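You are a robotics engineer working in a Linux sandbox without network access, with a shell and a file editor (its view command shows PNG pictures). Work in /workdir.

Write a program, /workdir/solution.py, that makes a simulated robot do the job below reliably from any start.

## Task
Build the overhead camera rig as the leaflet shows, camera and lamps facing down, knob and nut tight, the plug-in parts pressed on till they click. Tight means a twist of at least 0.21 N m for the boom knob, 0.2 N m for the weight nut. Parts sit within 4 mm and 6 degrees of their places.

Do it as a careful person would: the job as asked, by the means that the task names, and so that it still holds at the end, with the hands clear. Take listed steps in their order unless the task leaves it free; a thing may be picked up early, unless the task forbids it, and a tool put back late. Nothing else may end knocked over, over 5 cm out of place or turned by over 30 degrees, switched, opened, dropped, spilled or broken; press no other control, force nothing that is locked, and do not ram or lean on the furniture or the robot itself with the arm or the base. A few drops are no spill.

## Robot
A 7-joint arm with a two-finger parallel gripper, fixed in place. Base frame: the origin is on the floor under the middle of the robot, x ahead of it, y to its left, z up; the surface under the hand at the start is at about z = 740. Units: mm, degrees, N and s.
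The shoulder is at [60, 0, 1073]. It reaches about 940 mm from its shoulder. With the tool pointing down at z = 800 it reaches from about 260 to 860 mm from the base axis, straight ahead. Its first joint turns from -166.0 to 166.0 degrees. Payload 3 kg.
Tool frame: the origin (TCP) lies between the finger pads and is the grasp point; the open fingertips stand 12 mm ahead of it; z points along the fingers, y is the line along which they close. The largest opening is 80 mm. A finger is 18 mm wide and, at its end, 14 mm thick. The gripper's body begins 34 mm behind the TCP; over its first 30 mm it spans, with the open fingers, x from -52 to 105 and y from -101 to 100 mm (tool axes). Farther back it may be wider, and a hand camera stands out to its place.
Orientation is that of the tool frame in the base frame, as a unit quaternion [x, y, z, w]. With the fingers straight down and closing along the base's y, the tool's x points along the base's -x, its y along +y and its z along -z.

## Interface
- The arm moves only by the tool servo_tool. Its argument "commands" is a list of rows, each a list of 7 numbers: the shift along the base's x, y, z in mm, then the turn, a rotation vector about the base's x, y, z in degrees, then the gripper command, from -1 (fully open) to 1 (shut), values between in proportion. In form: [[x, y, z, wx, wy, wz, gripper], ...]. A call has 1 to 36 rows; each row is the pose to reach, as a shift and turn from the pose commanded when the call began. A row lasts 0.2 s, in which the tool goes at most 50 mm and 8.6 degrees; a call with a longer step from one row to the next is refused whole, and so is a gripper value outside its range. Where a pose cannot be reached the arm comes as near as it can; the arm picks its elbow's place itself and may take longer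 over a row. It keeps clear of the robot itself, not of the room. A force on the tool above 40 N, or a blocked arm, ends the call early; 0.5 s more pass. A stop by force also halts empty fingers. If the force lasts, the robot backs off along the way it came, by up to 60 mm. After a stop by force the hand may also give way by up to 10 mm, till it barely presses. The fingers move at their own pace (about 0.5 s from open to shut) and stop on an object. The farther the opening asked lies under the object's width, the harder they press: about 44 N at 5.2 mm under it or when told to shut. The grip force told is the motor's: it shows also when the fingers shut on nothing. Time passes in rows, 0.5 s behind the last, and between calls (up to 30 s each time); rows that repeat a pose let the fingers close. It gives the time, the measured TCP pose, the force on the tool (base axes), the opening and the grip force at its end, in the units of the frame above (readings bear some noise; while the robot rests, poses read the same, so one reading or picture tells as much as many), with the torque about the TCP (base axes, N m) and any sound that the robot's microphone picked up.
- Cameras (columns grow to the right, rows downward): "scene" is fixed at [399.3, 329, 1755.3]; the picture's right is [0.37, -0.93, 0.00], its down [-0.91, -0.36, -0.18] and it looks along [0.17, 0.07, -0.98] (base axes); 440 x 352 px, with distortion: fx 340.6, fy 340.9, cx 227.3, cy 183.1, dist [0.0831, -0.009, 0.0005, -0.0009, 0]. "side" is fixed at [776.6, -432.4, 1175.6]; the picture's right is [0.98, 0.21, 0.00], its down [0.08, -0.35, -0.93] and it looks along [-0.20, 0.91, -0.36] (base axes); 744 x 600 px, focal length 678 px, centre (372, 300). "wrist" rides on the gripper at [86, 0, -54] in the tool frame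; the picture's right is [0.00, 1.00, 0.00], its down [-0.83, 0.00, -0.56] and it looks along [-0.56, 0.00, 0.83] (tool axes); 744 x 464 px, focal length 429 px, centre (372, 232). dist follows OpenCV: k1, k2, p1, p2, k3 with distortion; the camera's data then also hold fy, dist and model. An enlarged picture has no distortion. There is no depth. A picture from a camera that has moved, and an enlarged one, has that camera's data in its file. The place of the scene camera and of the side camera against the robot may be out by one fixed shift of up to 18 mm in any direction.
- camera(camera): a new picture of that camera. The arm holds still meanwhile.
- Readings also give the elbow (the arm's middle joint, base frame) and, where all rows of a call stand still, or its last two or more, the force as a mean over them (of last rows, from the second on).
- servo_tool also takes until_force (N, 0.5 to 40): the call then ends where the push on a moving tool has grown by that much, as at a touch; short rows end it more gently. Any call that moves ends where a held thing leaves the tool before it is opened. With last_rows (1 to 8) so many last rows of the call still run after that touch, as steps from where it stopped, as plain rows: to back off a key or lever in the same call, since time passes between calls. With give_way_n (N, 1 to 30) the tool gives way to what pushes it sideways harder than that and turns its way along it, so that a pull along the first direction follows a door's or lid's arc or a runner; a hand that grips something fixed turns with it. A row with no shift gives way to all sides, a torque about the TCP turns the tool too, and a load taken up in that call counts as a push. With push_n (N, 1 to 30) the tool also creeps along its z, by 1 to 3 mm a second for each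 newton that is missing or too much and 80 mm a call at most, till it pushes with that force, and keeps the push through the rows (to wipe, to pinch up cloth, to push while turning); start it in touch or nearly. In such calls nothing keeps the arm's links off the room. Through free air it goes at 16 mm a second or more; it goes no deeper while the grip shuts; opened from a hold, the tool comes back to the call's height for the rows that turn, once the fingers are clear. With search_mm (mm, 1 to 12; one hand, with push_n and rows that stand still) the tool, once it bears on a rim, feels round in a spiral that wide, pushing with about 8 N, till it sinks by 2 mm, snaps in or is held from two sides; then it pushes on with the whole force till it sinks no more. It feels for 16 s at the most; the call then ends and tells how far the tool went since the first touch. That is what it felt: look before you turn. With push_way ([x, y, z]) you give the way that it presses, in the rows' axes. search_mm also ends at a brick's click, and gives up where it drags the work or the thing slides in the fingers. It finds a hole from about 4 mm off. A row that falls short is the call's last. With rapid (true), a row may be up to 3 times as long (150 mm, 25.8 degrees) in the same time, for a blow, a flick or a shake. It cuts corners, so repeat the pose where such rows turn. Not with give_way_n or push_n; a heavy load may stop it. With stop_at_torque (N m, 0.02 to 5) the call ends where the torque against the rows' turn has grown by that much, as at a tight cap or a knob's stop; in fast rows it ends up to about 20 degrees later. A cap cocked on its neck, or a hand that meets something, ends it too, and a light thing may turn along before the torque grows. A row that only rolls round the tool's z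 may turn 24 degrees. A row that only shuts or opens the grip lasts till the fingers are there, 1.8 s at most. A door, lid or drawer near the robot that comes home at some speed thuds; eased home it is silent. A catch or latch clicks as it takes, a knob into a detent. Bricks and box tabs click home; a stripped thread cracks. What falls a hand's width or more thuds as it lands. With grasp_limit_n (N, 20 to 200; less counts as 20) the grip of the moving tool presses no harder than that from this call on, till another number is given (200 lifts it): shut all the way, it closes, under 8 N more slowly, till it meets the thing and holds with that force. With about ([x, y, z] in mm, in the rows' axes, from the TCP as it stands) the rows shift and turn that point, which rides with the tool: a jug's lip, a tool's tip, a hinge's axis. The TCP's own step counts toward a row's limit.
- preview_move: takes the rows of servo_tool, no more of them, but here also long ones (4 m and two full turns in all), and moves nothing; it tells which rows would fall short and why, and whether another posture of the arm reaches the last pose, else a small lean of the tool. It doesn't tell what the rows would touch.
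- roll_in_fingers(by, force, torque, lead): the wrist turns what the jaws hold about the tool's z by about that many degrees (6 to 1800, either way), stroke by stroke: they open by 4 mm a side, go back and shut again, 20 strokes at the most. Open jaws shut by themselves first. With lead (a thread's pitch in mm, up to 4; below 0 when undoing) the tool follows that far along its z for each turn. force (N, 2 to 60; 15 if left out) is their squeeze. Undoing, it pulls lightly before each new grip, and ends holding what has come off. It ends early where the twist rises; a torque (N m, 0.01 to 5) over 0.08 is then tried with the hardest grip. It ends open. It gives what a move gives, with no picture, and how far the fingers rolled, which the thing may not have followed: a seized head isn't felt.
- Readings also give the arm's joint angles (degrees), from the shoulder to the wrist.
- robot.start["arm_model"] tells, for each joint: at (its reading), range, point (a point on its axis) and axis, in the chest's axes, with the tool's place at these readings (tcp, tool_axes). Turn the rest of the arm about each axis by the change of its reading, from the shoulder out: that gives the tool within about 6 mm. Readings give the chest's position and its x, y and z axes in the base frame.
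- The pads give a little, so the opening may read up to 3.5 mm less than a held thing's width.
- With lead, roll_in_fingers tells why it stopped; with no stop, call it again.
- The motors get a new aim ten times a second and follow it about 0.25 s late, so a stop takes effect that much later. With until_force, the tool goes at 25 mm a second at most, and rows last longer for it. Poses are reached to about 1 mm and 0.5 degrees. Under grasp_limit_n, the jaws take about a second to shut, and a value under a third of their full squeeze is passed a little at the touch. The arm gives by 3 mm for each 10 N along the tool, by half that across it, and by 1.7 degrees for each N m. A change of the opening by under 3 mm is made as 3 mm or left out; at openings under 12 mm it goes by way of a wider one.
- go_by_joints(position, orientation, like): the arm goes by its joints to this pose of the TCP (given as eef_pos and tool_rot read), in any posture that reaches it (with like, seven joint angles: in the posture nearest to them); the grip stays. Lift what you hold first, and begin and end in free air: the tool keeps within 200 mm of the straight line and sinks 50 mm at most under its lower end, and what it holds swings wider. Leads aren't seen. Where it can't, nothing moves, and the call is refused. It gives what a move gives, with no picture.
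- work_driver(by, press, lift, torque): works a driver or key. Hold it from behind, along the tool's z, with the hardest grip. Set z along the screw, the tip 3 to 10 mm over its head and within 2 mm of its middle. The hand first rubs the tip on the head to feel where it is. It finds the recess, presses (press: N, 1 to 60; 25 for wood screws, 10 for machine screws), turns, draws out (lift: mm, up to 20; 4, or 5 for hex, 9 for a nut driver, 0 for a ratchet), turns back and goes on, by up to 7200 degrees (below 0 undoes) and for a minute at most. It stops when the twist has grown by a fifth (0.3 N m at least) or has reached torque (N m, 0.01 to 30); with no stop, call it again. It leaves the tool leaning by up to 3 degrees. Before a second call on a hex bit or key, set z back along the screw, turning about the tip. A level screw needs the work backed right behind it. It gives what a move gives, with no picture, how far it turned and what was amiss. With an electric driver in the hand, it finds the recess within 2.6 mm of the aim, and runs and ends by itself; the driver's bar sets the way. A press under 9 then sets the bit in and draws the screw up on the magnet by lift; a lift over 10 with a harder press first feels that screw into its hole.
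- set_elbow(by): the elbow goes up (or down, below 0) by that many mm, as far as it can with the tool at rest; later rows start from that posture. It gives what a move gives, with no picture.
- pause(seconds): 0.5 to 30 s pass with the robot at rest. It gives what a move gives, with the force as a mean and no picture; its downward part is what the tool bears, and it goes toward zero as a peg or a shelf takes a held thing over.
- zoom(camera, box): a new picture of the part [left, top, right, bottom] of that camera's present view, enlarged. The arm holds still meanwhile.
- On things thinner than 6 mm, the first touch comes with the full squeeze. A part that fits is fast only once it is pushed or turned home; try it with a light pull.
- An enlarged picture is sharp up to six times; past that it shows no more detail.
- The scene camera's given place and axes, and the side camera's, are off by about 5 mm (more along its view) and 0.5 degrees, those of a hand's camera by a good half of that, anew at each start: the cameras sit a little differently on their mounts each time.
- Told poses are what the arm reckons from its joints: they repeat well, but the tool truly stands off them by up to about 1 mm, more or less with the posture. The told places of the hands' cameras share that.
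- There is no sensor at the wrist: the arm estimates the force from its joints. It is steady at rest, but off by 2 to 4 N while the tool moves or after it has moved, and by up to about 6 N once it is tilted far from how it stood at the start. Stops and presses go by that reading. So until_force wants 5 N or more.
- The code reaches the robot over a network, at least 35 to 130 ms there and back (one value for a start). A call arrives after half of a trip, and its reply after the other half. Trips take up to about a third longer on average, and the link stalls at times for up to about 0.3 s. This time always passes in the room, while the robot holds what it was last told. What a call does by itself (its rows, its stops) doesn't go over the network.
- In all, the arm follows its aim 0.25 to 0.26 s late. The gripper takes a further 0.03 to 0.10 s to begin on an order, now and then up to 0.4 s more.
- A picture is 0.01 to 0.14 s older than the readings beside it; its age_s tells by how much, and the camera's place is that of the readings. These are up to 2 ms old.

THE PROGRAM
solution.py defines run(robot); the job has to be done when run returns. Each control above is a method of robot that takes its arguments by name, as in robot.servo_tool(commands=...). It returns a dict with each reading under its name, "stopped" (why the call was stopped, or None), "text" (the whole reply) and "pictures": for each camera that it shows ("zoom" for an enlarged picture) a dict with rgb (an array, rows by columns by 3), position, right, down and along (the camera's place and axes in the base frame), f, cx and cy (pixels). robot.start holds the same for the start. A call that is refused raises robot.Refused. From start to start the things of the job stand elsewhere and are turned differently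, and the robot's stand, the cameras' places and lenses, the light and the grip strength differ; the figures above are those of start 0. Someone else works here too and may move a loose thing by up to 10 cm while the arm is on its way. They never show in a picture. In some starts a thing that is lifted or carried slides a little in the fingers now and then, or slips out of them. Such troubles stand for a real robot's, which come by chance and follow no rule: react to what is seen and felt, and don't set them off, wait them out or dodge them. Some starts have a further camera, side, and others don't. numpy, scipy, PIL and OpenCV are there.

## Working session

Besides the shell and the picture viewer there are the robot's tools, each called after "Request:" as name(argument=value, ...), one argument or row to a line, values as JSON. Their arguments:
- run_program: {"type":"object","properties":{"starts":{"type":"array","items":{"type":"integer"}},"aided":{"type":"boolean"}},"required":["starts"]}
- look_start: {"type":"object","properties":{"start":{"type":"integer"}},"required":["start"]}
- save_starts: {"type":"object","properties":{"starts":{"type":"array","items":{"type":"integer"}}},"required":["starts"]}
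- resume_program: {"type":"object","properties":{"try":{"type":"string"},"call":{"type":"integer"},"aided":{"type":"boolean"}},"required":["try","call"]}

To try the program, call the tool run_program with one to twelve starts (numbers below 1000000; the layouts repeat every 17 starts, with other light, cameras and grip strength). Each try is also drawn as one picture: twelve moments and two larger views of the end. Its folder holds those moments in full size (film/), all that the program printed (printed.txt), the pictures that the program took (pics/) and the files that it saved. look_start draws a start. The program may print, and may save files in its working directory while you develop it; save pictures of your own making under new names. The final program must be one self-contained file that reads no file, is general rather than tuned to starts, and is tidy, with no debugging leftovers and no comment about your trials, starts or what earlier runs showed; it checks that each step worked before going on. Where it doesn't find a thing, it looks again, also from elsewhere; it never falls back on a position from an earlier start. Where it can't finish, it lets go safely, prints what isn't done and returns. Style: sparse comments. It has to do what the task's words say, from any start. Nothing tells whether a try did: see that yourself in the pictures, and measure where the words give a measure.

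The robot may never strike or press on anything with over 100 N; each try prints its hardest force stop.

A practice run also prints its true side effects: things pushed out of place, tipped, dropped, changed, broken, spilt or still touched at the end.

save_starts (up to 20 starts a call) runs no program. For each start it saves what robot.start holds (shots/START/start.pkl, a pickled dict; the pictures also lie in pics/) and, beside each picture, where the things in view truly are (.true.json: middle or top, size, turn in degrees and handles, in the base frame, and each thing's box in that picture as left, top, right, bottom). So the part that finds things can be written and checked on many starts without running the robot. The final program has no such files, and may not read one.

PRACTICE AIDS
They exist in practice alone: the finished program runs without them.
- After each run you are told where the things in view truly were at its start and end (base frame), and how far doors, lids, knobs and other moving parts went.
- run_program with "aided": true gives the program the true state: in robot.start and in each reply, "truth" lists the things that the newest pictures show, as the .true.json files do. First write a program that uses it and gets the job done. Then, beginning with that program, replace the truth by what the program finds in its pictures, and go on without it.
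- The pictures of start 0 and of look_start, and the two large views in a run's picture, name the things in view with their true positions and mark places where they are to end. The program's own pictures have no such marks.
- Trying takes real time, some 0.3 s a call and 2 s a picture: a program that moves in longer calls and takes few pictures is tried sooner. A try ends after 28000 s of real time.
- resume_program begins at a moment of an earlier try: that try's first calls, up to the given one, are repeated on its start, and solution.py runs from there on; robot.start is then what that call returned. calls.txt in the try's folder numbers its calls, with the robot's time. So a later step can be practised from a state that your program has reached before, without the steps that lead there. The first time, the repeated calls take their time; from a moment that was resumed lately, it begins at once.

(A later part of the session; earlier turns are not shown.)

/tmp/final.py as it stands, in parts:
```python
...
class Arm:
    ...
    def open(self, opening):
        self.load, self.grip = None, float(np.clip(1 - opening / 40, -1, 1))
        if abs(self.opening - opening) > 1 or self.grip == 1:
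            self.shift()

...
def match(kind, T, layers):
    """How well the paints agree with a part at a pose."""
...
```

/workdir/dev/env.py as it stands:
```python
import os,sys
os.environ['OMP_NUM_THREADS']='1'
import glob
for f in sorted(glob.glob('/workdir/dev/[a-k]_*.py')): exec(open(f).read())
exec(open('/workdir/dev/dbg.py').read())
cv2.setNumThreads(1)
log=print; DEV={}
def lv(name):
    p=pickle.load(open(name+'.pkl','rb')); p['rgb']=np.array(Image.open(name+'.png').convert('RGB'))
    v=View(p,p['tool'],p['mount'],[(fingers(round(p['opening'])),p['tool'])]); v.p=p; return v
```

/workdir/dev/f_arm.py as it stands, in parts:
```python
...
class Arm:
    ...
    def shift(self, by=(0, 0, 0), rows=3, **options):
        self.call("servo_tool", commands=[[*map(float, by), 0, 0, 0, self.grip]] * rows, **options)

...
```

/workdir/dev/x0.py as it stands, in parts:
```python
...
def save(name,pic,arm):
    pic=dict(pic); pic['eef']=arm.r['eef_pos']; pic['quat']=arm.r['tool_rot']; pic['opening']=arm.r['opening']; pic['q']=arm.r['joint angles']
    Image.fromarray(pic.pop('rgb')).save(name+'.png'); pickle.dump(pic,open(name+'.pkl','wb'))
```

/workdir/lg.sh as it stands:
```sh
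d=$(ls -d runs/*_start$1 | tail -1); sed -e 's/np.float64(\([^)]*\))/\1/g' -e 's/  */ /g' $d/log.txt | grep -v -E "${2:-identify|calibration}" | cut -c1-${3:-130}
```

```bash
cd /workdir && awk '$2>440 && $2<640' runs/031_start182/calls.txt | tr '\n' ';' | sed 's/servo_tool/st/g; s/ s / /g' | cut -c1-4000; echo; ls runs/031_start182/pics | grep png | tr '\n' ' ' | sed 's/_wrist.png//g'; echo; cat dev/show.py; ls runs/031_start182/film
```

```text
263 442.8 st;264 444.2 st;265 444.3 camera;266 447.0 st;267 448.2 st;268 449.4 st;269 450.6 st;270 450.7 camera;271 453.4 st;272 454.6 st;273 455.8 st;274 457.0 st;275 458.4 st;276 458.5 camera;277 460.2 st;278 461.9 st;279 463.8 st;280 468.8 st;281 471.0 go_by_joints;282 473.2 st;283 473.3 camera;284 475.0 st;285 476.2 st;286 477.4 st;287 480.7 st;288 481.9 st;289 483.1 st;290 485.0 st;291 487.4 st;292 487.5 camera;293 491.6 st;294 491.7 camera;295 494.4 st;296 495.6 st;297 496.8 st;298 498.0 st;299 498.1 camera;300 500.8 st;301 502.0 st;302 503.2 st;303 504.4 st;304 505.8 st;305 506.0 camera;306 507.6 st;307 507.8 camera;308 509.4 st;309 513.2 st;310 514.6 go_by_joints;311 514.7 camera;312 516.1 st;313 516.2 camera;314 517.9 st;315 518.0 camera;316 519.3 st;317 520.5 st;318 521.7 st;319 524.0 st;320 525.2 st;321 526.4 st;322 527.6 st;323 528.8 st;324 530.0 st;325 531.3 st;326 532.5 st;327 533.8 st;328 535.8 st;329 537.8 st;330 539.8 st;331 541.8 st;332 543.8 st;333 545.8 st;334 547.8 st;335 549.9 st;336 551.0 st;337 552.3 st;338 553.5 st;339 554.7 st;340 555.9 st;341 557.1 st;342 558.5 st;343 559.7 st;344 560.9 st;345 562.1 st;346 565.3 roll_in_fingers;347 566.8 st;348 569.2 st;349 569.3 camera;350 570.8 st;351 570.9 camera;352 572.4 st;353 572.5 camera;354 579.0 st;355 582.8 st;356 584.1 go_by_joints;357 584.2 camera;358 588.1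 st;359 589.3 go_by_joints;360 589.5 camera;361 593.4 st;362 593.5 camera;363 600.1 st;364 600.2 camera;365 601.7 st;366 605.1 st;367 605.2 camera;368 608.7 st;369 610.2 st;370 611.3 go_by_joints;371 611.4 camera;372 614.4 st;373 618.1 st;374 618.2 camera;375 620.9 st;376 621.9 go_by_joints;377 622.0 camera;378 623.9 st;379 624.0 camera;380 626.2 st;381 626.4 camera;382 628.6 st;383 630.0 go_by_joints;384 630.1 camera;385 635.4 st;386 637.9 st;387 639.0 go_by_joints;388 639.2 camera;

000_scene.png 000_side.png 000 006 010 012 014 018 021 025 028 032 045 051 058 066 078 086 091 098 100 107 110 112 146 148 150 155 160 167 169 172 174 177 212 215 218 220 236 238 240 244 250 256 258 264 266 268 288 290 292 302 307 314 321 331 333 338 345 347 351 353 355 391 393 395 399 403 405 407 410 414 417 421 423 425 428 432 434 437 442 444 446 447 449 451 454 457 459 462 464 467 470 473 475 477 480 485 487 490 494 496 498 499 501 503 507 510 512 515 
exec(open('/workdir/dev/env.py').read())
KINDS={k.name:k for k in kinds().values()}
def rv(s,n):
    d=sorted(glob.glob(f'/workdir/runs/*_start{s}'))[-1] if '/' not in str(s) else s
    p=pickle.load(open(f'{d}/v{n:03d}.pkl','rb')); p['rgb']=np.array(Image.open(f'{d}/v{n:03d}.jpg').convert('RGB'))
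    v=View(p,p['tool'],p['mount'],[(fingers(round(p['opening'])),p['tool'])]); v.p=p; v.dir=d
    v.parts=parts_list()
    for x,(T,b) in zip(v.parts,p['parts']): x.T,x.built=T,b
    v.load=p['load'] and (KINDS[p['load'][0]].shape,v.tool@inv(p['load'][1]))
    return v
def bench_of(v):
    B=Bench(740,np.zeros(3)); B.__dict__.update(pickle.load(open(v.dir+'/bench.pkl','rb')))
    back=-np.array(B.walls[0][:3]); al=np.cross(back,Z); P=B.bulk[0][:,:3]; s=P@al; top=P[P[:,2].argmax()]; y0=B.walls[0][3]-125
    B.add_leaflet(pose(al*(s.max()+s.min())/2+back*y0+740*Z,np.c_[al,back,Z]),np.ptp(s),np.degrees(np.arctan2(top@back-y0,top[2]-740))); return B
chain=Chain(pickle.load(open('/workdir/shots/0/start.pkl','rb')))
if __name__=='__main__':
    ims=[]
    for a in sys.argv[3:]:
        s,ns=a.split(':')
        for n in ns.split(','):
            v=rv(s,int(n.strip('r'))); th=[x.item for x in v.parts if x.T is not None]; im=v.rgb.copy()
            if 'r' not in n:
                if v.load: im=draw(v,[v.load],col=(255,0,255),im=im); v.blinds.append(v.load)
                for t in th: im=draw(v,[t],[o for o in th if o is not t],im=im)
            cv2.putText(im,f'{s}:{n}',(4,22),0,0.8,(255,255,0),2); ims.append(im)
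    tile(ims,int(sys.argv[1]),'/tmp/m.png',int(sys.argv[2]))
00_0s.png
01_26s.png
02_92s.png
03_117s.png
04_151s.png
05_190s.png
06_266s.png
07_328s.png
08_408s.png
09_503s.png
10_694s.png
11_791s.png
```

```bash
cd /workdir && python3 - <<'E'
from PIL import Image, ImageDraw
d='runs/031_start182/pics/'
ns=[338,347,351,353,355,391,393,395,399]
W=Image.new('RGB',(3*560,3*350))
for i,n in enumerate(ns):
    im=Image.open(f'{d}{n:03d}_wrist.png').convert('RGB').resize((560,350))
    ImageDraw.Draw(im).text((5,5),str(n),fill=(255,255,0))
    W.paste(im,(i%3*560,i//3*350))
W.save('/tmp/m.png')
E
for n in 351 353 355 391; do cat runs/031_start182/pics/${n}_wrist.json | tr -d ' \n' | cut -c1-260; echo; done
```

```text
{"position":[598.7,451.6,1046.7],"right":[0.046,-0.9989,-0.0015],"down":[-0.8285,-0.039,0.5587],"along":[-0.5582,-0.0244,-0.8293],"f":428.7,"cx":372.0,"cy":232.0,"age_s":0.089}

{"position":[600.8,401.6,1046.1],"right":[0.0417,-0.9991,-0.0073],"down":[-0.8325,-0.0388,0.5527],"along":[-0.5525,-0.0171,-0.8334],"f":428.7,"cx":372.0,"cy":232.0,"age_s":0.097}

{"position":[637.1,403.2,1039.3],"right":[0.0414,-0.9991,0.0029],"down":[-0.8297,-0.0328,0.5572],"along":[-0.5567,-0.0255,-0.8304],"f":428.7,"cx":372.0,"cy":232.0,"age_s":0.093}

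{"position":[634.1,404.5,1084.0],"right":[0.0405,-0.9991,-0.0053],"down":[-0.8251,-0.0365,0.5638],"along":[-0.5635,-0.0186,-0.8259],"f":428.7,"cx":372.0,"cy":232.0,"age_s":0.086}
```

View /tmp/m.png

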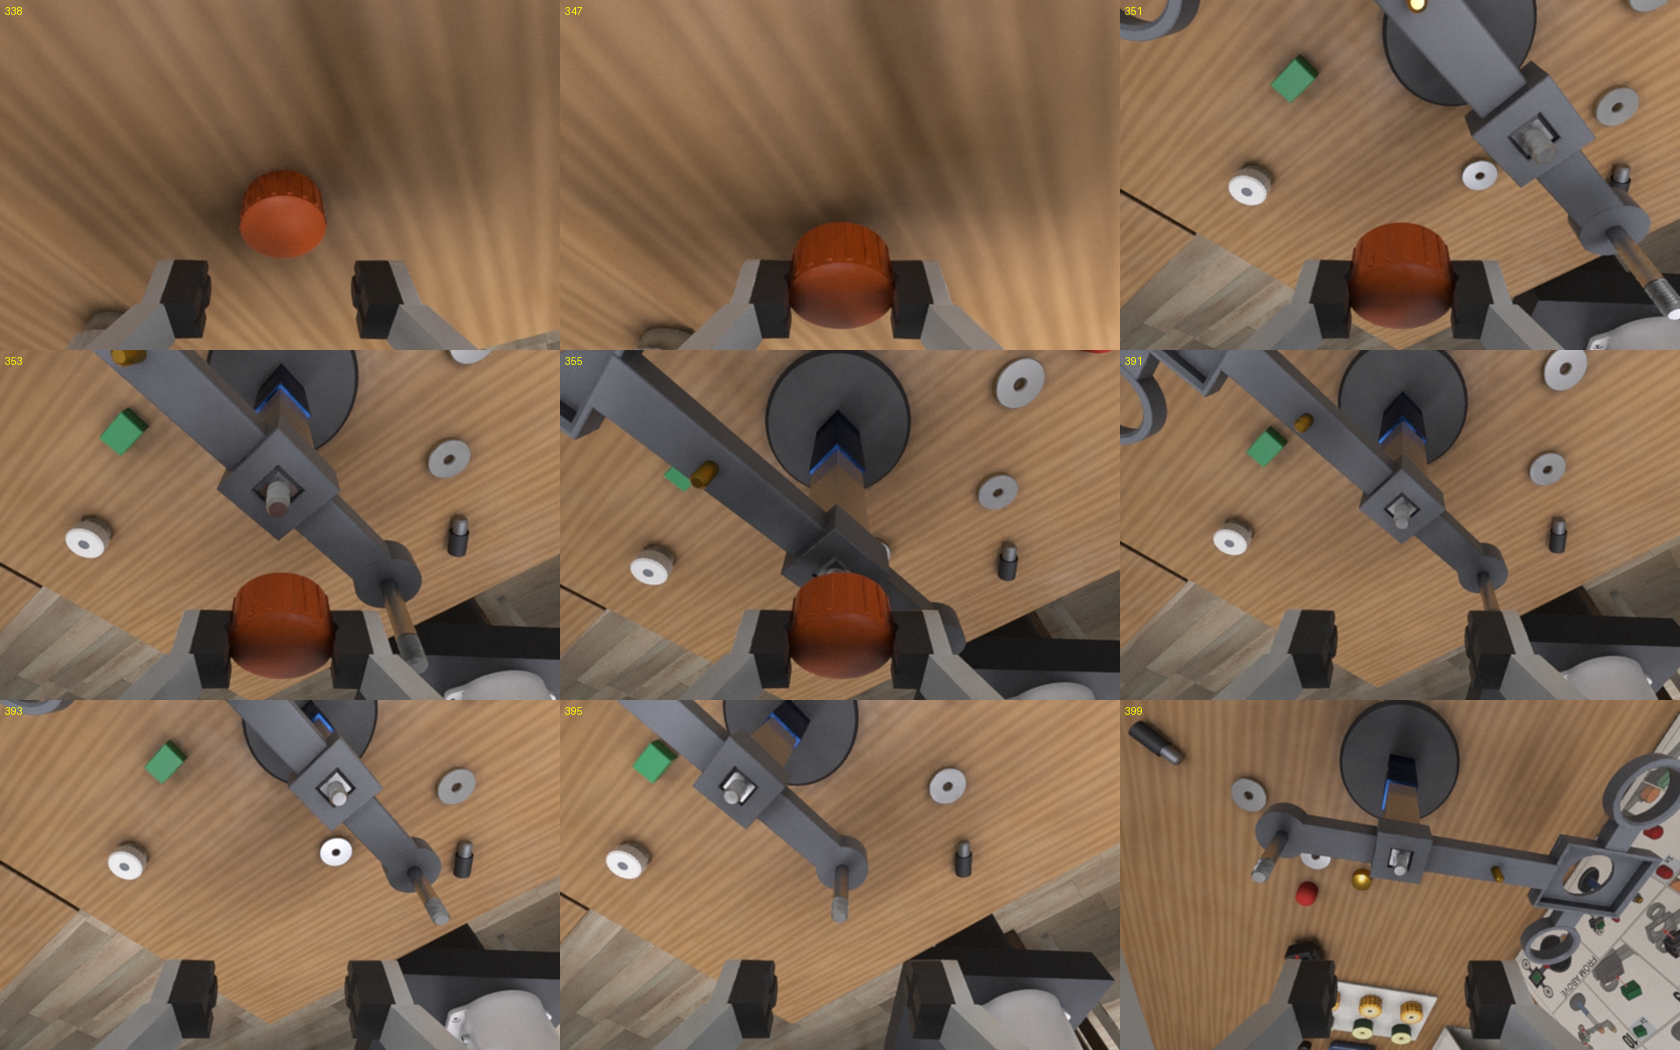

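```bash
cd /workdir && cat > solution.py <<'E'
import numpy as np
from PIL import Image
def run(robot):
    s = robot.start
    print({k: s[k] for k in s if k not in ("pictures", "arm_model", "text", "truth")})
    print(s.get("text"))
    r = robot.camera(camera="wrist")
    Image.fromarray(np.uint8(r["pictures"]["wrist"]["rgb"])).save("probe.png")
    for t in r.get("truth", []):
        if any(k in str(t) for k in ("knob", "thin", "boom arm")): print(t)
E
sh lg.sh 145 | sed -n '/^4[3-9][0-9]|/,/^5[6-9][0-9]|/p' | cut -c1-170 | head -90
```

```text
434|60 gauge 0.89 0.95 [-0.1 0. 0. ] [ 0.1 -0.1 0. ]
434|60 track 0.57 [3.3 1.6]
434|60 aim 0.46 [-1.1 1.2 0.5] [ 0.2 -0. -0.7]
436|61 gauge 0.86 0.92 [ 0.1 -0. -0. ] [0. 0. 0.]
445|61 press 8 [-2.2 0.7 8. ] [ 0.1 -0.8 14.1] 
453|61 press 12 [-3.9 0.4 12.7] [-0.7 -0.7 10.3] 
490|61 TROUBLE the boom knob does not go in [ 451. -517. 984.] 31.3 35.7
502|64 gauge 0.87 0.93 [ 0.1 0. -0.1] [ 0. -0.3 0. ]
502|64 track 0.8 [3.4 0.6]
502|64 aim 0.65 [-0.2 0.4 -0.2] [ 0. -0.1 0.4]
504|65 gauge 0.88 0.94 [ 0.2 0. -0.1] [-0. 0. -0.]
514|65 press 8 [0. 3. 9.] [ 0.3 0.7 11.6] 
520|65 press 12 [ 0.7 4.1 12.6] [0.5 1.4 7.7] 
594|65 roll None [-1.4 0.4 19.2] 1120.0
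```

Request:
resume_program(
  try="031_start182",
  call=344,
  aided=true,
)

```text
start 182: the program ran to its end; ended at 561 s after 1 calls; force stops 0; side effects: none; picture: runs/032_start182/film.png
truly, at the start (base frame, mm): rig base middle [545.0, 402.0, 761.0], turned -42.0 degrees; boom arm middle [717.0, 449.0, 768.0], turned -48.0 degrees; counterweight middle [397.0, 354.0, 745.0], turned 98.0 degrees; counterweight middle [485.0, 235.0, 745.0], turned 22.0 degrees; counterweight middle [589.0, 249.0, 745.0], turned 17.0 degrees; small camera middle [726.0, 123.0, 761.0], turned 164.0 degrees; puck lamp middle [377.0, 611.0, 755.0], turned -160.0 degrees; puck lamp middle [433.0, 792.0, 755.0], turned -70.0 degrees; thick pole middle [522.0, 666.0, 753.0], turned 46.0 degrees; thin pole middle [369.0, 693.0, 796.0], turned -35.0 degrees; boom knob middle [614.0, 603.0, 749.0], turned 98.0 degrees; weight nut middle [650.0, 279.0, 748.0], turned -79.0 degrees; camera battery middle [498.0, 548.0, 749.0], turned 134.0 degrees; plug-in microphone middle [396.0, 194.0, 750.0], turned 13.0 degrees; foam windshield middle [629.0, 202.0, 755.0], turned 176.0 degrees
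truly, at the end (base frame, mm): rig base middle [545.0, 402.0, 761.0], turned -42.0 degrees; boom arm middle [574.0, 434.0, 952.0], turned 48.0 degrees; counterweight middle [397.0, 354.0, 745.0], turned 98.0 degrees; counterweight middle [485.0, 235.0, 745.0], turned 22.0 degrees; counterweight middle [589.0, 249.0, 745.0], turned 17.0 degrees; small camera middle [726.0, 123.0, 761.0], turned 164.0 degrees; puck lamp middle [377.0, 611.0, 755.0], turned -160.0 degrees; puck lamp middle [433.0, 792.0, 755.0], turned -70.0 degrees; thick pole middle [545.0, 402.0, 813.0], turned -42.0 degrees; thin pole middle [545.0, 402.0, 902.0], turned -42.0 degrees; boom knob middle [153.0, 1070.0, 756.0], turned -42.0 degrees; weight nut middle [650.0, 279.0, 748.0], turned -79.0 degrees; camera battery middle [498.0, 548.0, 749.0], turned 134.0 degrees; plug-in microphone middle [396.0, 194.0, 750.0], turned 13.0 degrees; foam windshield middle [629.0, 202.0, 755.0], turned 176.0 degrees; leaflet middle [837.0, 595.0, 882.0], turned -45.0 degrees
{'stopped': None, 'time': 560.9, 'eef_pos': [546.7, 403.8, 969.5], 'tool_rot': [1.0, 0.021, 0.003, 0.002], 'contact_force': [-0.4, -0.3, 0.1], 'mean force': [-0.55, -0.26, 0.17], 'ft_torque': [0.04, -0.13, -0.05], 'opening': 41.2, 'finger_force': 0.0, 'joint angles': [39.8, 20.3, 0.0, 106.5, -0.4, 53.0, -142.4], 'elbow': [203.9, 120.0, 1341.1], "joints allow a turn about the tool's z of": [290.0, -70.0], 'chest position': [-0.0, -0.2, 1072.9], 'chest axes': [[1.0, 0.0, 0.0], [0.0, 1.0, 0.0], [0.0, 0.0, 1.0]]}
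time: 560.9
eef_pos: [546.7, 403.8, 969.5]
tool_rot: [1.0, 0.021, 0.003, 0.002]
contact_force: [-0.4, -0.3, 0.1]
mean force: [-0.55, -0.26, 0.17]
ft_torque: [0.04, -0.13, -0.05]
opening: 41.2
finger_force: 0.0
joint angles: [39.8, 20.3, 0.0, 106.5, -0.4, 53.0, -142.4]
elbow: [203.9, 120.0, 1341.1]
joints allow a turn about the tool's z of: [290.0, -70.0]
chest position: [-0.0, -0.2, 1072.9]
chest axes: [[1.0, 0.0, 0.0], [0.0, 1.0, 0.0], [0.0, 0.0, 1.0]]
{'name': 'boom arm', 'centre': [574.0, 434.0, 952.0], 'size': [254.0, 167.0, 56.0], 'yaw': 48.0, 'tilt': 2, 'foot_top_z': [919.0, 985.0]}
{'name': 'thin pole', 'centre': [545.0, 402.0, 902.0], 'size': [23.0, 23.0, 113.0], 'yaw': -42.0, 'tilt': 0, 'foot_top_z': [845.0, 958.0]}
{'name': 'boom knob', 'centre': [153.0, 1070.0, 756.0], 'size': [33.0, 33.0, 18.0], 'yaw': -42.0, 'tilt': 85, 'foot_top_z': [734.0, 778.0]}
```

Request:
resume_program(
  try="031_start182",
  call=343,
  aided=true,
)

```text
start 182: the program ran to its end; ended at 560 s after 1 calls; force stops 0; side effects: none; picture: runs/033_start182/film.png
truly, at the start (base frame, mm): rig base middle [545.0, 402.0, 761.0], turned -42.0 degrees; boom arm middle [717.0, 449.0, 768.0], turned -48.0 degrees; counterweight middle [397.0, 354.0, 745.0], turned 98.0 degrees; counterweight middle [485.0, 235.0, 745.0], turned 22.0 degrees; counterweight middle [589.0, 249.0, 745.0], turned 17.0 degrees; small camera middle [726.0, 123.0, 761.0], turned 164.0 degrees; puck lamp middle [377.0, 611.0, 755.0], turned -160.0 degrees; puck lamp middle [433.0, 792.0, 755.0], turned -70.0 degrees; thick pole middle [522.0, 666.0, 753.0], turned 46.0 degrees; thin pole middle [369.0, 693.0, 796.0], turned -35.0 degrees; boom knob middle [614.0, 603.0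, 749.0], turned 98.0 degrees; weight nut middle [650.0, 279.0, 748.0], turned -79.0 degrees; camera battery middle [498.0, 548.0, 749.0], turned 134.0 degrees; plug-in microphone middle [396.0, 194.0, 750.0], turned 13.0 degrees; foam windshield middle [629.0, 202.0, 755.0], turned 176.0 degrees
truly, at the end (base frame, mm): rig base middle [545.0, 402.0, 761.0], turned -42.0 degrees; boom arm middle [574.0, 434.0, 952.0], turned 48.0 degrees; counterweight middle [397.0, 354.0, 745.0], turned 98.0 degrees; counterweight middle [485.0, 235.0, 745.0], turned 22.0 degrees; counterweight middle [589.0, 249.0, 745.0], turned 17.0 degrees; small camera middle [726.0, 123.0, 761.0], turned 164.0 degrees; puck lamp middle [377.0, 611.0, 755.0], turned -160.0 degrees; puck lamp middle [433.0, 792.0, 755.0], turned -70.0 degrees; thick pole middle [545.0, 402.0, 813.0], turned -42.0 degrees; thin pole middle [545.0, 402.0, 902.0], turned -42.0 degrees; boom knob middle [153.0, 1070.0, 756.0], turned -42.0 degrees; weight nut middle [650.0, 279.0, 748.0], turned -79.0 degrees; camera battery middle [498.0, 548.0, 749.0], turned 134.0 degrees; plug-in microphone middle [396.0, 194.0, 750.0], turned 13.0 degrees; foam windshield middle [629.0, 202.0, 755.0], turned 176.0 degrees; leaflet middle [837.0, 595.0, 882.0], turned -45.0 degrees
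{'stopped': None, 'time': 559.7, 'eef_pos': [548.1, 403.0, 969.5], 'tool_rot': [1.0, 0.021, -0.002, 0.002], 'contact_force': [0.1, -1.1, 2.3], 'mean force': [0.11, -1.0, 2.52], 'ft_torque': [0.13, -0.01, -0.16], 'opening': 41.2, 'finger_force': 0.0, 'joint angles': [39.6, 20.6, 0.0, 106.0, -0.1, 53.7, -142.8], 'elbow': [204.9, 120.0, 1340.1], "joints allow a turn about the tool's z of": [290.0, -70.0], 'chest position': [-0.0, -0.2, 1072.9], 'chest axes': [[1.0, 0.0, 0.0], [0.0, 1.0, 0.0], [0.0, 0.0, 1.0]]}
time: 559.7
eef_pos: [548.1, 403.0, 969.5]
tool_rot: [1.0, 0.021, -0.002, 0.002]
contact_force: [0.1, -1.1, 2.3]
mean force: [0.11, -1.0, 2.52]
ft_torque: [0.13, -0.01, -0.16]
opening: 41.2
finger_force: 0.0
joint angles: [39.6, 20.6, 0.0, 106.0, -0.1, 53.7, -142.8]
elbow: [204.9, 120.0, 1340.1]
joints allow a turn about the tool's z of: [290.0, -70.0]
chest position: [-0.0, -0.2, 1072.9]
chest axes: [[1.0, 0.0, 0.0], [0.0, 1.0, 0.0], [0.0, 0.0, 1.0]]
{'name': 'boom arm', 'centre': [574.0, 434.0, 952.0], 'size': [254.0, 167.0, 56.0], 'yaw': 48.0, 'tilt': 2, 'foot_top_z': [919.0, 985.0]}
{'name': 'thin pole', 'centre': [545.0, 402.0, 902.0], 'size': [23.0, 23.0, 113.0], 'yaw': -42.0, 'tilt': 0, 'foot_top_z': [845.0, 958.0]}
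{'name': 'boom knob', 'centre': [153.0, 1070.0, 756.0], 'size': [33.0, 33.0, 18.0], 'yaw': -42.0, 'tilt': 85, 'foot_top_z': [734.0, 778.0]}
```

Request:
resume_program(
  try="031_start182",
  call=326,
  aided=true,
)

```text
start 182: the program ran to its end; ended at 533 s after 1 calls; force stops 0; side effects: rig knob is still touched; picture: runs/034_start182/film.png
truly, at the start (base frame, mm): rig base middle [545.0, 402.0, 761.0], turned -42.0 degrees; boom arm middle [717.0, 449.0, 768.0], turned -48.0 degrees; counterweight middle [397.0, 354.0, 745.0], turned 98.0 degrees; counterweight middle [485.0, 235.0, 745.0], turned 22.0 degrees; counterweight middle [589.0, 249.0, 745.0], turned 17.0 degrees; small camera middle [726.0, 123.0, 761.0], turned 164.0 degrees; puck lamp middle [377.0, 611.0, 755.0], turned -160.0 degrees; puck lamp middle [433.0, 792.0, 755.0], turned -70.0 degrees; thick pole middle [522.0, 666.0, 753.0], turned 46.0 degrees; thin pole middle [369.0, 693.0, 796.0], turned -35.0 degrees; boom knob middle [614.0, 603.0, 749.0], turned 98.0 degrees; weight nut middle [650.0, 279.0, 748.0], turned -79.0 degrees; camera battery middle [498.0, 548.0, 749.0], turned 134.0 degrees; plug-in microphone middle [396.0, 194.0, 750.0], turned 13.0 degrees; foam windshield middle [629.0, 202.0, 755.0], turned 176.0 degrees
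truly, at the end (base frame, mm): rig base middle [545.0, 402.0, 761.0], turned -42.0 degrees; boom arm middle [574.0, 434.0, 952.0], turned 48.0 degrees; counterweight middle [397.0, 354.0, 745.0], turned 98.0 degrees; counterweight middle [485.0, 235.0, 745.0], turned 22.0 degrees; counterweight middle [589.0, 249.0, 745.0], turned 17.0 degrees; small camera middle [726.0, 123.0, 761.0], turned 164.0 degrees; puck lamp middle [377.0, 611.0, 755.0], turned -160.0 degrees; puck lamp middle [433.0, 792.0, 755.0], turned -70.0 degrees; thick pole middle [545.0, 402.0, 813.0], turned -42.0 degrees; thin pole middle [545.0, 402.0, 902.0], turned -42.0 degrees; boom knob middle [550.0, 402.0, 967.0], turned 75.0 degrees; weight nut middle [650.0, 279.0, 748.0], turned -79.0 degrees; camera battery middle [498.0, 548.0, 749.0], turned 134.0 degrees; plug-in microphone middle [396.0, 194.0, 750.0], turned 13.0 degrees; foam windshield middle [629.0, 202.0, 755.0], turned 176.0 degrees; leaflet middle [837.0, 595.0, 882.0], turned -45.0 degrees
{'stopped': None, 'time': 532.5, 'eef_pos': [551.6, 401.5, 977.5], 'tool_rot': [1.0, 0.021, 0.009, -0.006], 'contact_force': [-0.1, -3.0, 15.3], 'mean force': [-0.29, -2.93, 15.17], 'ft_torque': [0.04, -0.1, -0.07], 'opening': 31.3, 'finger_force': 36.0, 'joint angles': [39.7, 19.7, -0.5, 106.5, 0.2, 52.6, -143.3], 'elbow': [201.9, 117.0, 1343.1], "joints allow a turn about the tool's z of": [290.0, -70.0], 'chest position': [-0.2, -0.4, 1072.9], 'chest axes': [[1.0, 0.0, 0.0002], [0.0, 1.0, 0.0002], [-0.0002, -0.0002, 1.0]]}
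time: 532.5
eef_pos: [551.6, 401.5, 977.5]
tool_rot: [1.0, 0.021, 0.009, -0.006]
contact_force: [-0.1, -3.0, 15.3]
mean force: [-0.29, -2.93, 15.17]
ft_torque: [0.04, -0.1, -0.07]
opening: 31.3
finger_force: 36.0
joint angles: [39.7, 19.7, -0.5, 106.5, 0.2, 52.6, -143.3]
elbow: [201.9, 117.0, 1343.1]
joints allow a turn about the tool's z of: [290.0, -70.0]
chest position: [-0.2, -0.4, 1072.9]
chest axes: [[1.0, 0.0, 0.0002], [0.0, 1.0, 0.0002], [-0.0002, -0.0002, 1.0]]
{'name': 'boom arm', 'centre': [574.0, 434.0, 952.0], 'size': [254.0, 167.0, 56.0], 'yaw': 48.0, 'tilt': 2, 'foot_top_z': [919.0, 985.0]}
{'name': 'thin pole', 'centre': [545.0, 402.0, 902.0], 'size': [23.0, 23.0, 113.0], 'yaw': -42.0, 'tilt': 0, 'foot_top_z': [845.0, 958.0]}
{'name': 'boom knob', 'centre': [550.0, 402.0, 967.0], 'size': [33.0, 33.0, 18.0], 'yaw': 75.0, 'tilt': 4, 'foot_top_z': [957.0, 977.0]}
```

```bash
cd /workdir && cp final_v1.py solution.py
cat lg.sh; cat dev/z_dev.py | head -120; grep -n "DEV" dev/j_eyes.py dev/k_job.py | cut -c1-200
```

```text
d=$(ls -d runs/*_start$1 | tail -1); sed -e 's/np.float64(\([^)]*\))/\1/g' -e 's/  */ /g' $d/log.txt | grep -v -E "${2:-identify|calibration}" | cut -c1-${3:-130}


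import pickle, time, traceback
from PIL import Image
np.set_printoptions(precision=1, suppress=True, linewidth=200)
LOG = open("log.txt", "w")
DEV = dict(n=0, t=0, job=None, truth={})
def log(*a): print(f"{DEV['t']:.0f}|{DEV['n']}", *a, file=LOG, flush=True)
_note, _look, _init, _run = Arm.note, Scout.look, Scout.__init__, run
def note(self, reply):
    _note(self, reply); DEV["t"] = reply["time"]; DEV["tail"] = reply.get("fingers rolled"); DEV["text"] = " ".join(str(reply.get("text", ""))[:330].split())
    if reply.get("heard") or self.stopped and "push" not in self.stopped and "force" not in self.stopped: log("  reply", str(self.stopped)[:90], reply.get("heard"))
def look(self):
    v = _look(self); DEV["n"] += 1; name = f"v{DEV['n']:03d}"
    Image.fromarray(v.rgb).save(name + ".jpg", quality=97)
    L = self.arm.load
    pickle.dump(dict(f=v.f, cx=v.centre[0] + .5, cy=v.centre[1] + .5, tool=v.tool, mount=v.mount, opening=self.arm.opening, q=self.arm.q,
        load=L and (L.kind.name, L.hold), parts=[(p.T, p.built) for p in self.parts], table=self.bench.height, flags=[(p.perched, p.fast, 0) for p in self.parts]), open(name + ".pkl", "wb"))
    return v
def init(self, robot): _init(self, robot); DEV["job"] = self
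Arm.note, Scout.look, Scout.__init__ = note, look, init
def run(robot):
    try: _run(robot)
    except Exception: log(traceback.format_exc()); print("CRASH", traceback.format_exc()[-300:])
    pickle.dump({k: v for k, v in vars(DEV["job"].bench).items() if k != "boards"}, open("bench.pkl", "wb"))
    log("END cpu", round(time.process_time()))
dev/j_eyes.py:53:            log("travel off", np.round(gap(arm.tool, tool), 1), arm.q, goal)  # DEV
dev/j_eyes.py:103:        log("identify", kind.name, sorted((round(m, 2) for m, T in found), reverse=True)[:5])  # DEV
dev/j_eyes.py:164:                log("table", height, arm.force, touched)  # DEV
dev/j_eyes.py:206:            log("study", part.kind.name, round(edge, 2), T[2, :3], round(height, 1), apply(T, shape.middle))  # DEV
dev/j_eyes.py:221:        log("identify base", sorted((round(float(m), 2) for m, T in found), reverse=True)[:5])  # DEV
dev/j_eyes.py:251:                        log("gone", kind.name, edge, paint)  # DEV
dev/j_eyes.py:263:        log("track", round(score, 2), D is None or np.round(gap(D @ self.base.T, self.base.T), 1))  # DEV
dev/j_eyes.py:279:        log("examine", kind.name, round(edge, 2), round(paint, 2), np.round(gap(T, part.T), 1))  # DEV
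dev/j_eyes.py:301:        log("gauge", round(firm, 2), round(best[0], 2), best[1][:3, 3], rotvec(best[1]))  # DEV
dev/k_job.py:47:        log("grip", part.kind.name, stance.load.width, arm.opening, arm.squeeze, arm.force)  # DEV
dev/k_job.py:77:        log("press", force, arm.force - idle, arm.tool[:3, 3] - goal[:3, 3], arm.sounds)  # DEV
dev/k_job.py:142:        if stances:  # DEV
dev/k_job.py:143:            log("aside", part.kind.name, stances[1].T[:3, 3], round(stances[1].T[2, 2]), [round(float(s.cost), 1) for s in stances])  # DEV
dev/k_job.py:245:        log("shove", foot.kind.name, push, round(lean(-tool[:3, 2])), tool[:3, 3])  # DEV
dev/k_job.py:301:                log("fetch", part.kind.name, [(round(s.cost, 1), round(lean(-s.tool[:3, 2]))) for s in stances], stances[0].load.hold[:3, 3])  # DEV
dev/k_job.py:324:        log("aim", round(score, 2), (D @ part.seat - part.seat)[:3, 3], rotvec(D))  # DEV
dev/k_job.py:341:                log("felt", at)  # DEV
dev/k_job.py:409:            log("roll", arm.stopped, arm.tool[:3, 3] - part.seat[:3, 3], arm.sounds, DEV["tail"])  # DEV
dev/k_job.py:437:        log("judge", kind.name, round(score, 2), round(paint, 2), off, round(angle, 1), part.fast)  # DEV
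dev/k_job.py:517:                log("TROUBLE", trouble, self.arm.tool[:3, 3].round(), self.arm.opening, self.arm.squeeze)  # DEV
dev/k_job.py:537:        log("site", round(best[0], 1), best[2][:3, 3], best[2][:3, 0], gap(best[2], self.base.T)[0], [p.kind.name for p in best[1]])  # DEV
```

```bash
cd /workdir && ls runs | grep -E "^0(2[3-9]|30)" | wc -l; ls runs/030_start145 | grep -v -E "^v[0-9]" ; for s in 145 155 154 157; do echo == $s; sh lg.sh $s | grep -n -E "judge boom |judge thin|track|aim|press|roll|TROUBLE" | sed -n '8,34p' | cut -c1-130; done
```

```text
77
bench.pkl
calls.txt
film
film.png
log.txt
pics
printed.txt
solution.py
== 145
34:273|34 track 0.73 [0.2 0.1]
35:273|34 aim 0.0 [0. 0. 0.] [0. 0. 0.]
43:305|40 track 0.9 [1.5 0.4]
44:305|40 aim 0.75 [-0.1 0.1 -0.4] [-0.1 0.1 -0.1]
46:319|41 press 8 [0. 0.7 8.7] [0.6 0.3 1.9] 
48:325|41 press 31 [-2.2 6.1 25. ] [0.7 0. 0.3] snap
49:335|44 track 0.69 [0.6 0.1]
50:335|44 aim 0.75 [-0.2 0.1 -0.6] [-0.1 -0.1 0.6]
51:335|44 judge thin pole 0.87 0.94 [0.1 0. 0.6] 0.8 True
58:372|50 track 0.89 [0.7 0.6]
59:372|50 aim 0.7 [-0. 0.1 0.1] [ 0. 0.1 -0.2]
61:390|51 press 8 [-1.2 3.9 8.2] [0.4 0.1 0.4] 
62:398|54 track 0.65 [0.2 0. ]
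63:398|54 aim 0.5 [ 0.5 -0.3 0.1] [-0.1 -0. -0.8]
64:398|54 judge boom 0.8 0.92 [-1.3 -0.5 -0.3] 2.4 True
71:434|60 track 0.57 [3.3 1.6]
72:434|60 aim 0.46 [-1.1 1.2 0.5] [ 0.2 -0. -0.7]
74:445|61 press 8 [-2.2 0.7 8. ] [ 0.1 -0.8 14.1] 
75:453|61 press 12 [-3.9 0.4 12.7] [-0.7 -0.7 10.3] 
76:490|61 TROUBLE the boom knob does not go in [ 451. -517. 984.] 31.3 35.7
78:502|64 track 0.8 [3.4 0.6]
79:502|64 aim 0.65 [-0.2 0.4 -0.2] [ 0. -0.1 0.4]
81:514|65 press 8 [0. 3. 9.] [ 0.3 0.7 11.6] 
82:520|65 press 12 [ 0.7 4.1 12.6] [0.5 1.4 7.7] 
83:594|65 roll None [-1.4 0.4 19.2] 1120.0
84:659|65 roll None [-0.8 0.9 15.6] 900.0
86:687|65 roll the twist at the wrist rose to the torque asked for [-0.6 0.1 15.1] 135.0
== 155
20:175|24 press 31 [-7.6 4.3 21.4] [0.1 1.3 0.3] snap
21:183|27 track 0.77 [0.2 0.1]
22:183|27 aim 0.0 [0. 0. 0.] [0. 0. 0.]
30:223|33 track 0.9 [0.5 0.1]
31:223|33 aim 0.78 [-0. -0.1 -0.1] [ 0.1 0.1 -0. ]
33:239|34 press 8 [-1.2 0.7 8.2] [ 1. -0.3 0.9] 
35:242|34 press 31 [-6.1 0.4 16.8] [ 0.9 0.1 -0.2] snap
36:250|37 track 0.74 [0.1 0.1]
37:250|37 aim 0.74 [ 0.1 -0.2 0.2] [-0. 0. 0.]
38:250|37 judge thin pole 0.86 0.95 [-0.1 -0. 0.2] 0.2 True
45:292|43 track 0.87 [0.2 0.4]
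46:292|43 aim 0.64 [0. 0.1 0.3] [0.1 0.5 0.6]
48:312|44 press 8 [-2.2 0. 8.4] [-0.3 1.4 0.1] 
49:320|47 track 0.63 [0.3 0.5]
50:320|47 aim 0.61 [-0.2 -0.5 -0.1] [ 0. 0. -0.]
51:320|47 judge boom 0.79 0.91 [-0.5 0.2 -0.1] 2.3 True
58:362|53 track 0.69 [0.4 0.8]
59:362|53 aim 0.71 [0.3 0.2 0.1] [-0. 0.1 -0.2]
61:373|54 press 8 [-1.8 -1. 9.8] [-0. -0.3 13. ] 
62:376|54 press 12 [-1.8 -2.3 12.8] [ 0.1 -0.1 13. ] 
63:412|54 TROUBLE the boom knob does not go in [ 627. -186. 989.] 31.2 43.7
65:422|57 track 0.83 [0.6 0.7]
66:422|57 aim 0.55 [-0.4 -0.4 0.4] [-0. 0. -2.7]
68:441|58 press 8 [2. 2.1 8.7] [1.2 1.3 6.4] 
69:450|61 track 0.69 [0.4 0.1]
70:450|61 aim 0.87 [0.6 0.2 0. ] [ 0. -0. -0.2]
71:450|61 judge boom knob 0.87 0.84 [-0. 0.4 7.7] 0.6 False
== 154
39:292|34 press 12 [-4.7 0.8 14. ] [-0.1 -0.3 1.6] 
41:294|34 press 31 [-9.6 1.6 22. ] [-1. -0.3 0.6] snap
42:304|37 track 0.6 [0.4 0.1]
43:304|37 aim 0.0 [0. 0. 0.] [0. 0. 0.]
51:340|43 track 0.89 [0.8 0.2]
52:340|43 aim 0.83 [ 0.1 -0.2 -0.4] [-0.1 -0. 0.2]
54:352|44 press 8 [-2.3 -0.1 9.4] [ 0. 0. 18.6] 
55:356|44 press 12 [-3.3 -0.1 12.8] [ 0.2 -0.1 18.5] 
57:369|44 press 11 [-0.7 2.4 12.3] [-0.7 0. 1.5] 
59:372|44 press 31 [-3.5 2.2 19.9] [-0.9 0. 0.6] snap
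60:382|47 track 0.68 [0.4 0.3]
61:382|47 aim 0.8 [ 0.1 -0.4 -0.5] [ 0. -0.1 -0. ]
62:382|47 judge thin pole 0.89 0.95 [ 0.3 -0.1 0.7] 0.3 True
69:418|53 track 0.87 [0.4 0.1]
70:418|53 aim 0.77 [0. 0.1 0. ] [-0. 0.1 0. ]
72:439|54 press 8 [-1.8 -0.8 8.3] [-0.4 -0.5 1.3] 
73:447|57 track 0.53 [0.4 0.2]
74:447|57 aim 0.48 [ 0. -0. -0.] [ 0.1 0.1 -0. ]
75:447|57 judge boom 0.71 0.91 [-0.1 0.7 -0.8] 2.2 True
80:480|59 TROUBLE the fingers missed the boom knob [762. 176. 756.] 47.5 0.0
83:486|60 TROUBLE the boom knob is not where it was [758. 191. 815.] 47.5 0.0
84:496|62 track 0.67 [2.5 0.2]
92:553|71 track 0.78 [2.6 0.3]
93:553|71 aim 0.67 [0.2 0.2 0. ] [-0.1 -0.1 -0.3]
95:564|72 press 8 [-0.9 -1.6 8.2] [ 0.1 -1.9 7.8] 
96:631|72 roll None [-0.2 -0.3 20.6] 920.0
97:695|72 roll None [-0.5 -1. 17.7] 900.0
== 157
33:249|29 aim 0.0 [0. 0. 0.] [0. 0. 0.]
41:284|35 track 0.87 [0.7 0.1]
42:284|35 aim 0.81 [-0.1 -0.2 0.4] [ 0. -0.1 0. ]
44:298|36 press 8 [-1. -3.3 9.7] [ 0.3 -0.6 1.5] 
46:303|36 press 31 [-5.9 -0.3 23. ] [ 0.5 -1.3 0. ] snap
47:312|39 track 0.64 [0.2 0.3]
48:312|39 aim 0.8 [-0. -0.5 -0. ] [-0. 0. 0.2]
49:312|39 judge thin pole 0.87 0.92 [-0.2 0.4 1.1] 0.5 True
56:350|45 track 0.84 [1. 0.2]
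57:350|45 aim 0.75 [ 0. -0.1 0.2] [-0. 0.1 0.1]
59:366|46 press 8 [-1.9 2.3 9.8] [ 0.6 -0.1 0.6] 
60:376|49 track 0.58 [0.6 0.6]
61:376|49 aim 0.6 [ 0.1 -0.2 -0.3] [-0. 0. 0.5]
62:376|49 judge boom 0.82 0.92 [-0.8 0.2 -0.3] 2.7 True
69:408|55 track 0.77 [0.7 1.1]
70:408|55 aim 0.61 [ 0.4 -0.1 -0.4] [ 0. -0. 0.1]
72:420|56 press 8 [-1.4 3. 8.6] [0.1 0.3 7.7] 
73:491|56 roll None [-1.2 -0.9 19.5] 1060.0
74:558|56 roll None [-0.7 -0.8 15.4] 900.0
76:595|56 roll the twist at the wrist rose to the torque asked for [-0.8 -0.5 14.5] 208.0
77:602|59 track 0.73 [0.5 0.8]
78:602|59 aim 0.95 [ 0.1 -0.3 -0. ] [-0. -0. 0.1]
79:602|59 judge boom knob 0.86 0.82 [-0. 0.5 -0. ] 0.1 True
86:651|65 track 0.77 [0.8 0.2]
87:651|65 aim 0.73 [0. 0. 0.2] [-0.1 0.2 0.2]
89:675|66 press 8 [-4.3 -1.7 9.2] [-0.8 -0.1 0.3] 
90:683|69 track 0.67 [0.2 0. ]
```

```bash
cd /workdir && cat > dev/ins.py <<'E'
import glob,re,sys,collections
import numpy as np
pat=sys.argv[1]; show=sys.argv[2] if len(sys.argv)>2 else None
stat=collections.defaultdict(lambda:collections.Counter())
for d in sorted(glob.glob('/workdir/runs/*')):
    if not re.match(pat,d.split('/')[-1]): continue
    try: L=[re.sub(r'np.float64\(([^)]*)\)',r'\1',l.strip()) for l in open(d+'/log.txt')]
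    except OSError: continue
    cur=None; att=[]
    for l in L:
        h,_,b=l.partition(' ')
        if b.startswith('fetch'):
            cur=dict(name=re.match(r'fetch ([a-z ]+) \[',b).group(1),ev=[],n=None,tr=None,aim=None)
        elif cur is None: continue
        elif b.startswith('track') : cur['lt']=b
        elif b.startswith('aim'): cur['la']=b
        elif b.startswith('press 8 '):
            if cur['ev']: cur=dict(cur,ev=[])
            cur['tr'],cur['aim'],cur['n']=cur.get('lt'),cur.get('la'),h; att.append(cur)
            cur['ev'].append(float(re.findall(r'-?\d+\.\d*',b)[-1]))
        elif b.startswith(('press 11','press 12')) and cur['ev']: cur['ev'].append(float(re.findall(r'-?\d+\.\d*',b)[-1]))
        elif b.startswith('felt') and cur['ev']: cur['ev'].append('felt'+''.join(b[4:].split()))
        elif 'does not go in' in b: cur['ev'].append('NO')
    for a in att:
        k='NO' if 'NO' in a['ev'] else 'felt' if any(str(e).startswith('felt') for e in a['ev']) else 'second' if len(a['ev'])>1 else 'direct'
        stat[a['name']][k]+=1
        if show and a['name']==show and (k!='direct' or len(sys.argv)>3): print(d.split('/')[-1],a['n'],' '.join(a['tr'].split()),'|',' '.join(a['aim'].split()),'|',a['ev'])
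for k,v in stat.items(): print(k,dict(v))
E
python3 dev/ins.py '0(2[3-9]|30)' 'boom knob' | cut -c1-170; python3 dev/ins.py '0(2[3-9]|30)' 'weight nut' | grep start | cut -c1-170
```

```text
023_start70 378|51 track 0.76 [0.7 0.5] | aim 0.63 [-0. -0.3 -0.1] [-0.1 0.1 0.4] | [12.8, 12.6]
023_start79 321|46 track 0.62 [0.6 0.2] | aim 0.59 [-0.1 -0.7 0.5] [-0.1 0.1 -0.9] | [11.5, 7.2]
025_start103 414|55 track 0.68 [0.4 0.3] | aim 0.62 [-0.1 -0.2 -0.1] [0. 0. 0.7] | [11.9, 7.9]
026_start112 549|70 track 0.77 [0.8 1.5] | aim 0.62 [-0.1 0.2 -0.8] [ 0. 0. -0.4] | [11.9, 7.4]
026_start120 496|61 track 0.57 [1.8 0.5] | aim 0.58 [0.7 0.3 0.3] [0. 0. 0.1] | [15.1, 15.0, 'felt[-2.4-0.60.]', 9.6]
026_start125 306|46 track 0.59 [3.1 2.5] | aim 0.52 [0.1 0.1 0.1] [ 0. -0. 0.6] | [10.1, 10.1, 'NO']
026_start130 450|53 track 0.64 [1.3 1.9] | aim 0.65 [-0.4 -0.1 -0.1] [-0.2 -0.2 1.8] | [11.9, 11.7, 'felt[0.70.30.]', 7.6]
027_start110 669|82 track 0.59 [2.5 0.1] | aim 0.56 [0.6 0.1 0.3] [-0.1 -0. 0.1] | [10.1, 10.1]
027_start125 300|46 track 0.56 [2.6 0.6] | aim 0.52 [ 0.3 -0.8 -0. ] [-0. -0.1 -0.1] | [10.4, 10.5, 'NO']
027_start128 493|55 track 0.58 [2.3 0.3] | aim 0.49 [ 0.2 -0. 0.7] [0.1 0.1 0.2] | [10.1, 10.1, 'NO']
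029_start141 346|45 track 0.58 [2.6 0.3] | aim 0.48 [ 0.8 -0.8 0.9] [-0. -0. -0.2] | [15.3, 15.3, 'felt[-3.10.30.]', 9.8]
029_start150 424|59 track 0.75 [1.2 0.7] | aim 0.66 [-0.1 -0.4 -0.3] [-0. -0. -0.1] | [13.5, 13.4, 'felt[-3.10.30.]', 7.7]
030_start145 445|61 track 0.57 [3.3 1.6] | aim 0.46 [-1.1 1.2 0.5] [ 0.2 -0. -0.7] | [14.1, 10.3, 'NO']
030_start145 514|65 track 0.8 [3.4 0.6] | aim 0.65 [-0.2 0.4 -0.2] [ 0. -0.1 0.4] | [11.6, 7.7]
030_start155 373|54 track 0.69 [0.4 0.8] | aim 0.71 [0.3 0.2 0.1] [-0. 0.1 -0.2] | [13.0, 13.0, 'NO']
030_start159 336|46 track 0.6 [1.4 0.1] | aim 0.52 [ 0.3 0.6 -0.2] [ 0. -0. 0.3] | [13.7, 9.7]
030_start160 536|61 track 0.74 [0.7 0.5] | aim 0.62 [ 0.3 -0.2 -0.2] [-0.1 -0.1 -0.7] | [13.1, 13.1, 'felt[-1.70.10.]', 7.3]
030_start162 470|55 track 0.57 [1.7 1.5] | aim 0.62 [ 0.1 -0.6 0.2] [-0.2 0.1 -0.9] | [12.9, 9.0]
030_start163 644|83 track 0.71 [0.5 0.4] | aim 0.64 [ 0.4 -0.4 0.4] [-0.1 0. -0.5] | [13.1, 12.9, 'felt[-2.4-0.60.]', 7.3]
030_start167 449|52 track 0.73 [0.3 0.4] | aim 0.73 [-0. -0.3 -0.5] [-0. -0. 0.1] | [11.9, 8.0]
thick pole {'direct': 47, 'second': 10, 'felt': 13, 'NO': 2}
thin pole {'direct': 52, 'second': 8, 'felt': 9, 'NO': 8}
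boom {'direct': 44, 'second': 7, 'felt': 15}
boom knob {'direct': 41, 'second': 9, 'felt': 6, 'NO': 5}
counterweight {'direct': 163, 'second': 10, 'felt': 3, 'NO': 2}
weight nut {'direct': 36, 'NO': 2, 'felt': 13, 'second': 1}
camera {'direct': 50, 'felt': 1}
battery {'direct': 50, 'second': 2, 'felt': 1, 'NO': 4}
lamp {'direct': 93, 'second': 5, 'felt': 2, 'NO': 1}
microphone {'direct': 51, 'felt': 3, 'second': 4}
windshield {'direct': 33, 'NO': 5, 'second': 19, 'felt': 3}
023_start70 955|100 track 0.85 [0.2 0.1] | aim 0.73 [ 0.2 -0.1 -0.3] [0. 0. 0.3] | [11.3, 10.9, 'NO']
025_start107 781|85 track 0.8 [0.6 0.3] | aim 0.71 [ 0.4 -0.1 -0.4] [ 0. 0.2 -0.3] | [11.8, 11.8, 'felt[-1.70.10.]', 7.7]
025_start117 905|91 track 0.85 [1. 0.1] | aim 0.71 [ 0.2 -0.2 -0.2] [-0. 0. -0.1] | [11.4, 11.2, 'felt[-2.4-0.60.]', 7.1]
026_start109 1161|114 track 0.84 [0.7 0.3] | aim 0.71 [ 0.5 0. -0.3] [0. 0.2 0.4] | [11.4, 11.3, 'felt[2.-1.80.]', 6.9]
026_start112 1076|122 track 0.85 [0.6 0.3] | aim 0.79 [-0.2 -0.2 -0.4] [ 0. -0.1 0.5] | [11.3, 11.3, 'felt[-1.70.10.]', 6.9]
027_start120 1356|153 track 0.74 [1.7 1.7] | aim 0.71 [ 0.3 -0.1 -0.3] [0. 0. 0.2] | [10.9, 10.8, 'felt[-1.70.10.]', 6.4]
027_start128 1090|114 track 0.79 [1.1 0.2] | aim 0.77 [ 0.3 -0.1 -0.4] [-0.1 -0. 0. ] | [11.5, 7.1]
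029_start136 912|99 track 0.86 [0.8 0.2] | aim 0.69 [ 0.1 0.2 -0.5] [-0.1 -0.1 0.4] | [11.3, 11.1, 'felt[-0.6-2.50.]', 6.7]
029_start139 776|93 track 0.86 [0.2 0.1] | aim 0.77 [-0.2 -0.2 -0.5] [ 0. -0. -0.4] | [12.0, 12.0, 'felt[-1.51.80.]', 7.7]
029_start141 818|85 track 0.85 [0.7 0.1] | aim 0.77 [-0.2 -0.2 -0.2] [ 0. -0.1 0.3] | [11.3, 11.4, 'felt[-1.51.80.]', 7.0]
029_start147 1064|99 track 0.79 [0.6 0.5] | aim 0.72 [ 0.4 -0.1 -0.5] [0.1 0.1 1. ] | [11.6, 11.5, 'felt[-2.4-0.60.]', 7.6]
029_start150 972|107 track 0.83 [1.1 0.5] | aim 0.74 [ 0.3 -0. -0.4] [-0.1 0.1 0.9] | [12.5, 11.7, 'NO']
029_start150 1042|111 track 0.8 [2.8 0.6] | aim 0.77 [ 0.1 -0.5 -0.5] [-0. 0.1 0.7] | [11.2, 11.2, 'felt[-2.4-0.60.]', 6.9]
029_start152 973|106 track 0.84 [0.9 0.2] | aim 0.76 [ 0. -0.1 -0.4] [0.1 0.1 0.5] | [11.5, 11.3, 'felt[-0.2-1.90.]', 7.1]
030_start145 974|110 track 0.74 [1.2 0.3] | aim 0.71 [ 0.3 -0.2 -0.3] [-0.1 0. -0.2] | [11.7, 11.7, 'felt[-0.6-2.50.]', 7.0]
030_start163 1096|123 track 0.86 [0.7 0. ] | aim 0.72 [ 0. -0.2 -0.3] [-0. 0.1 -0.2] | [11.3, 11.2, 'felt[-2.4-0.60.]', 6.9]
```

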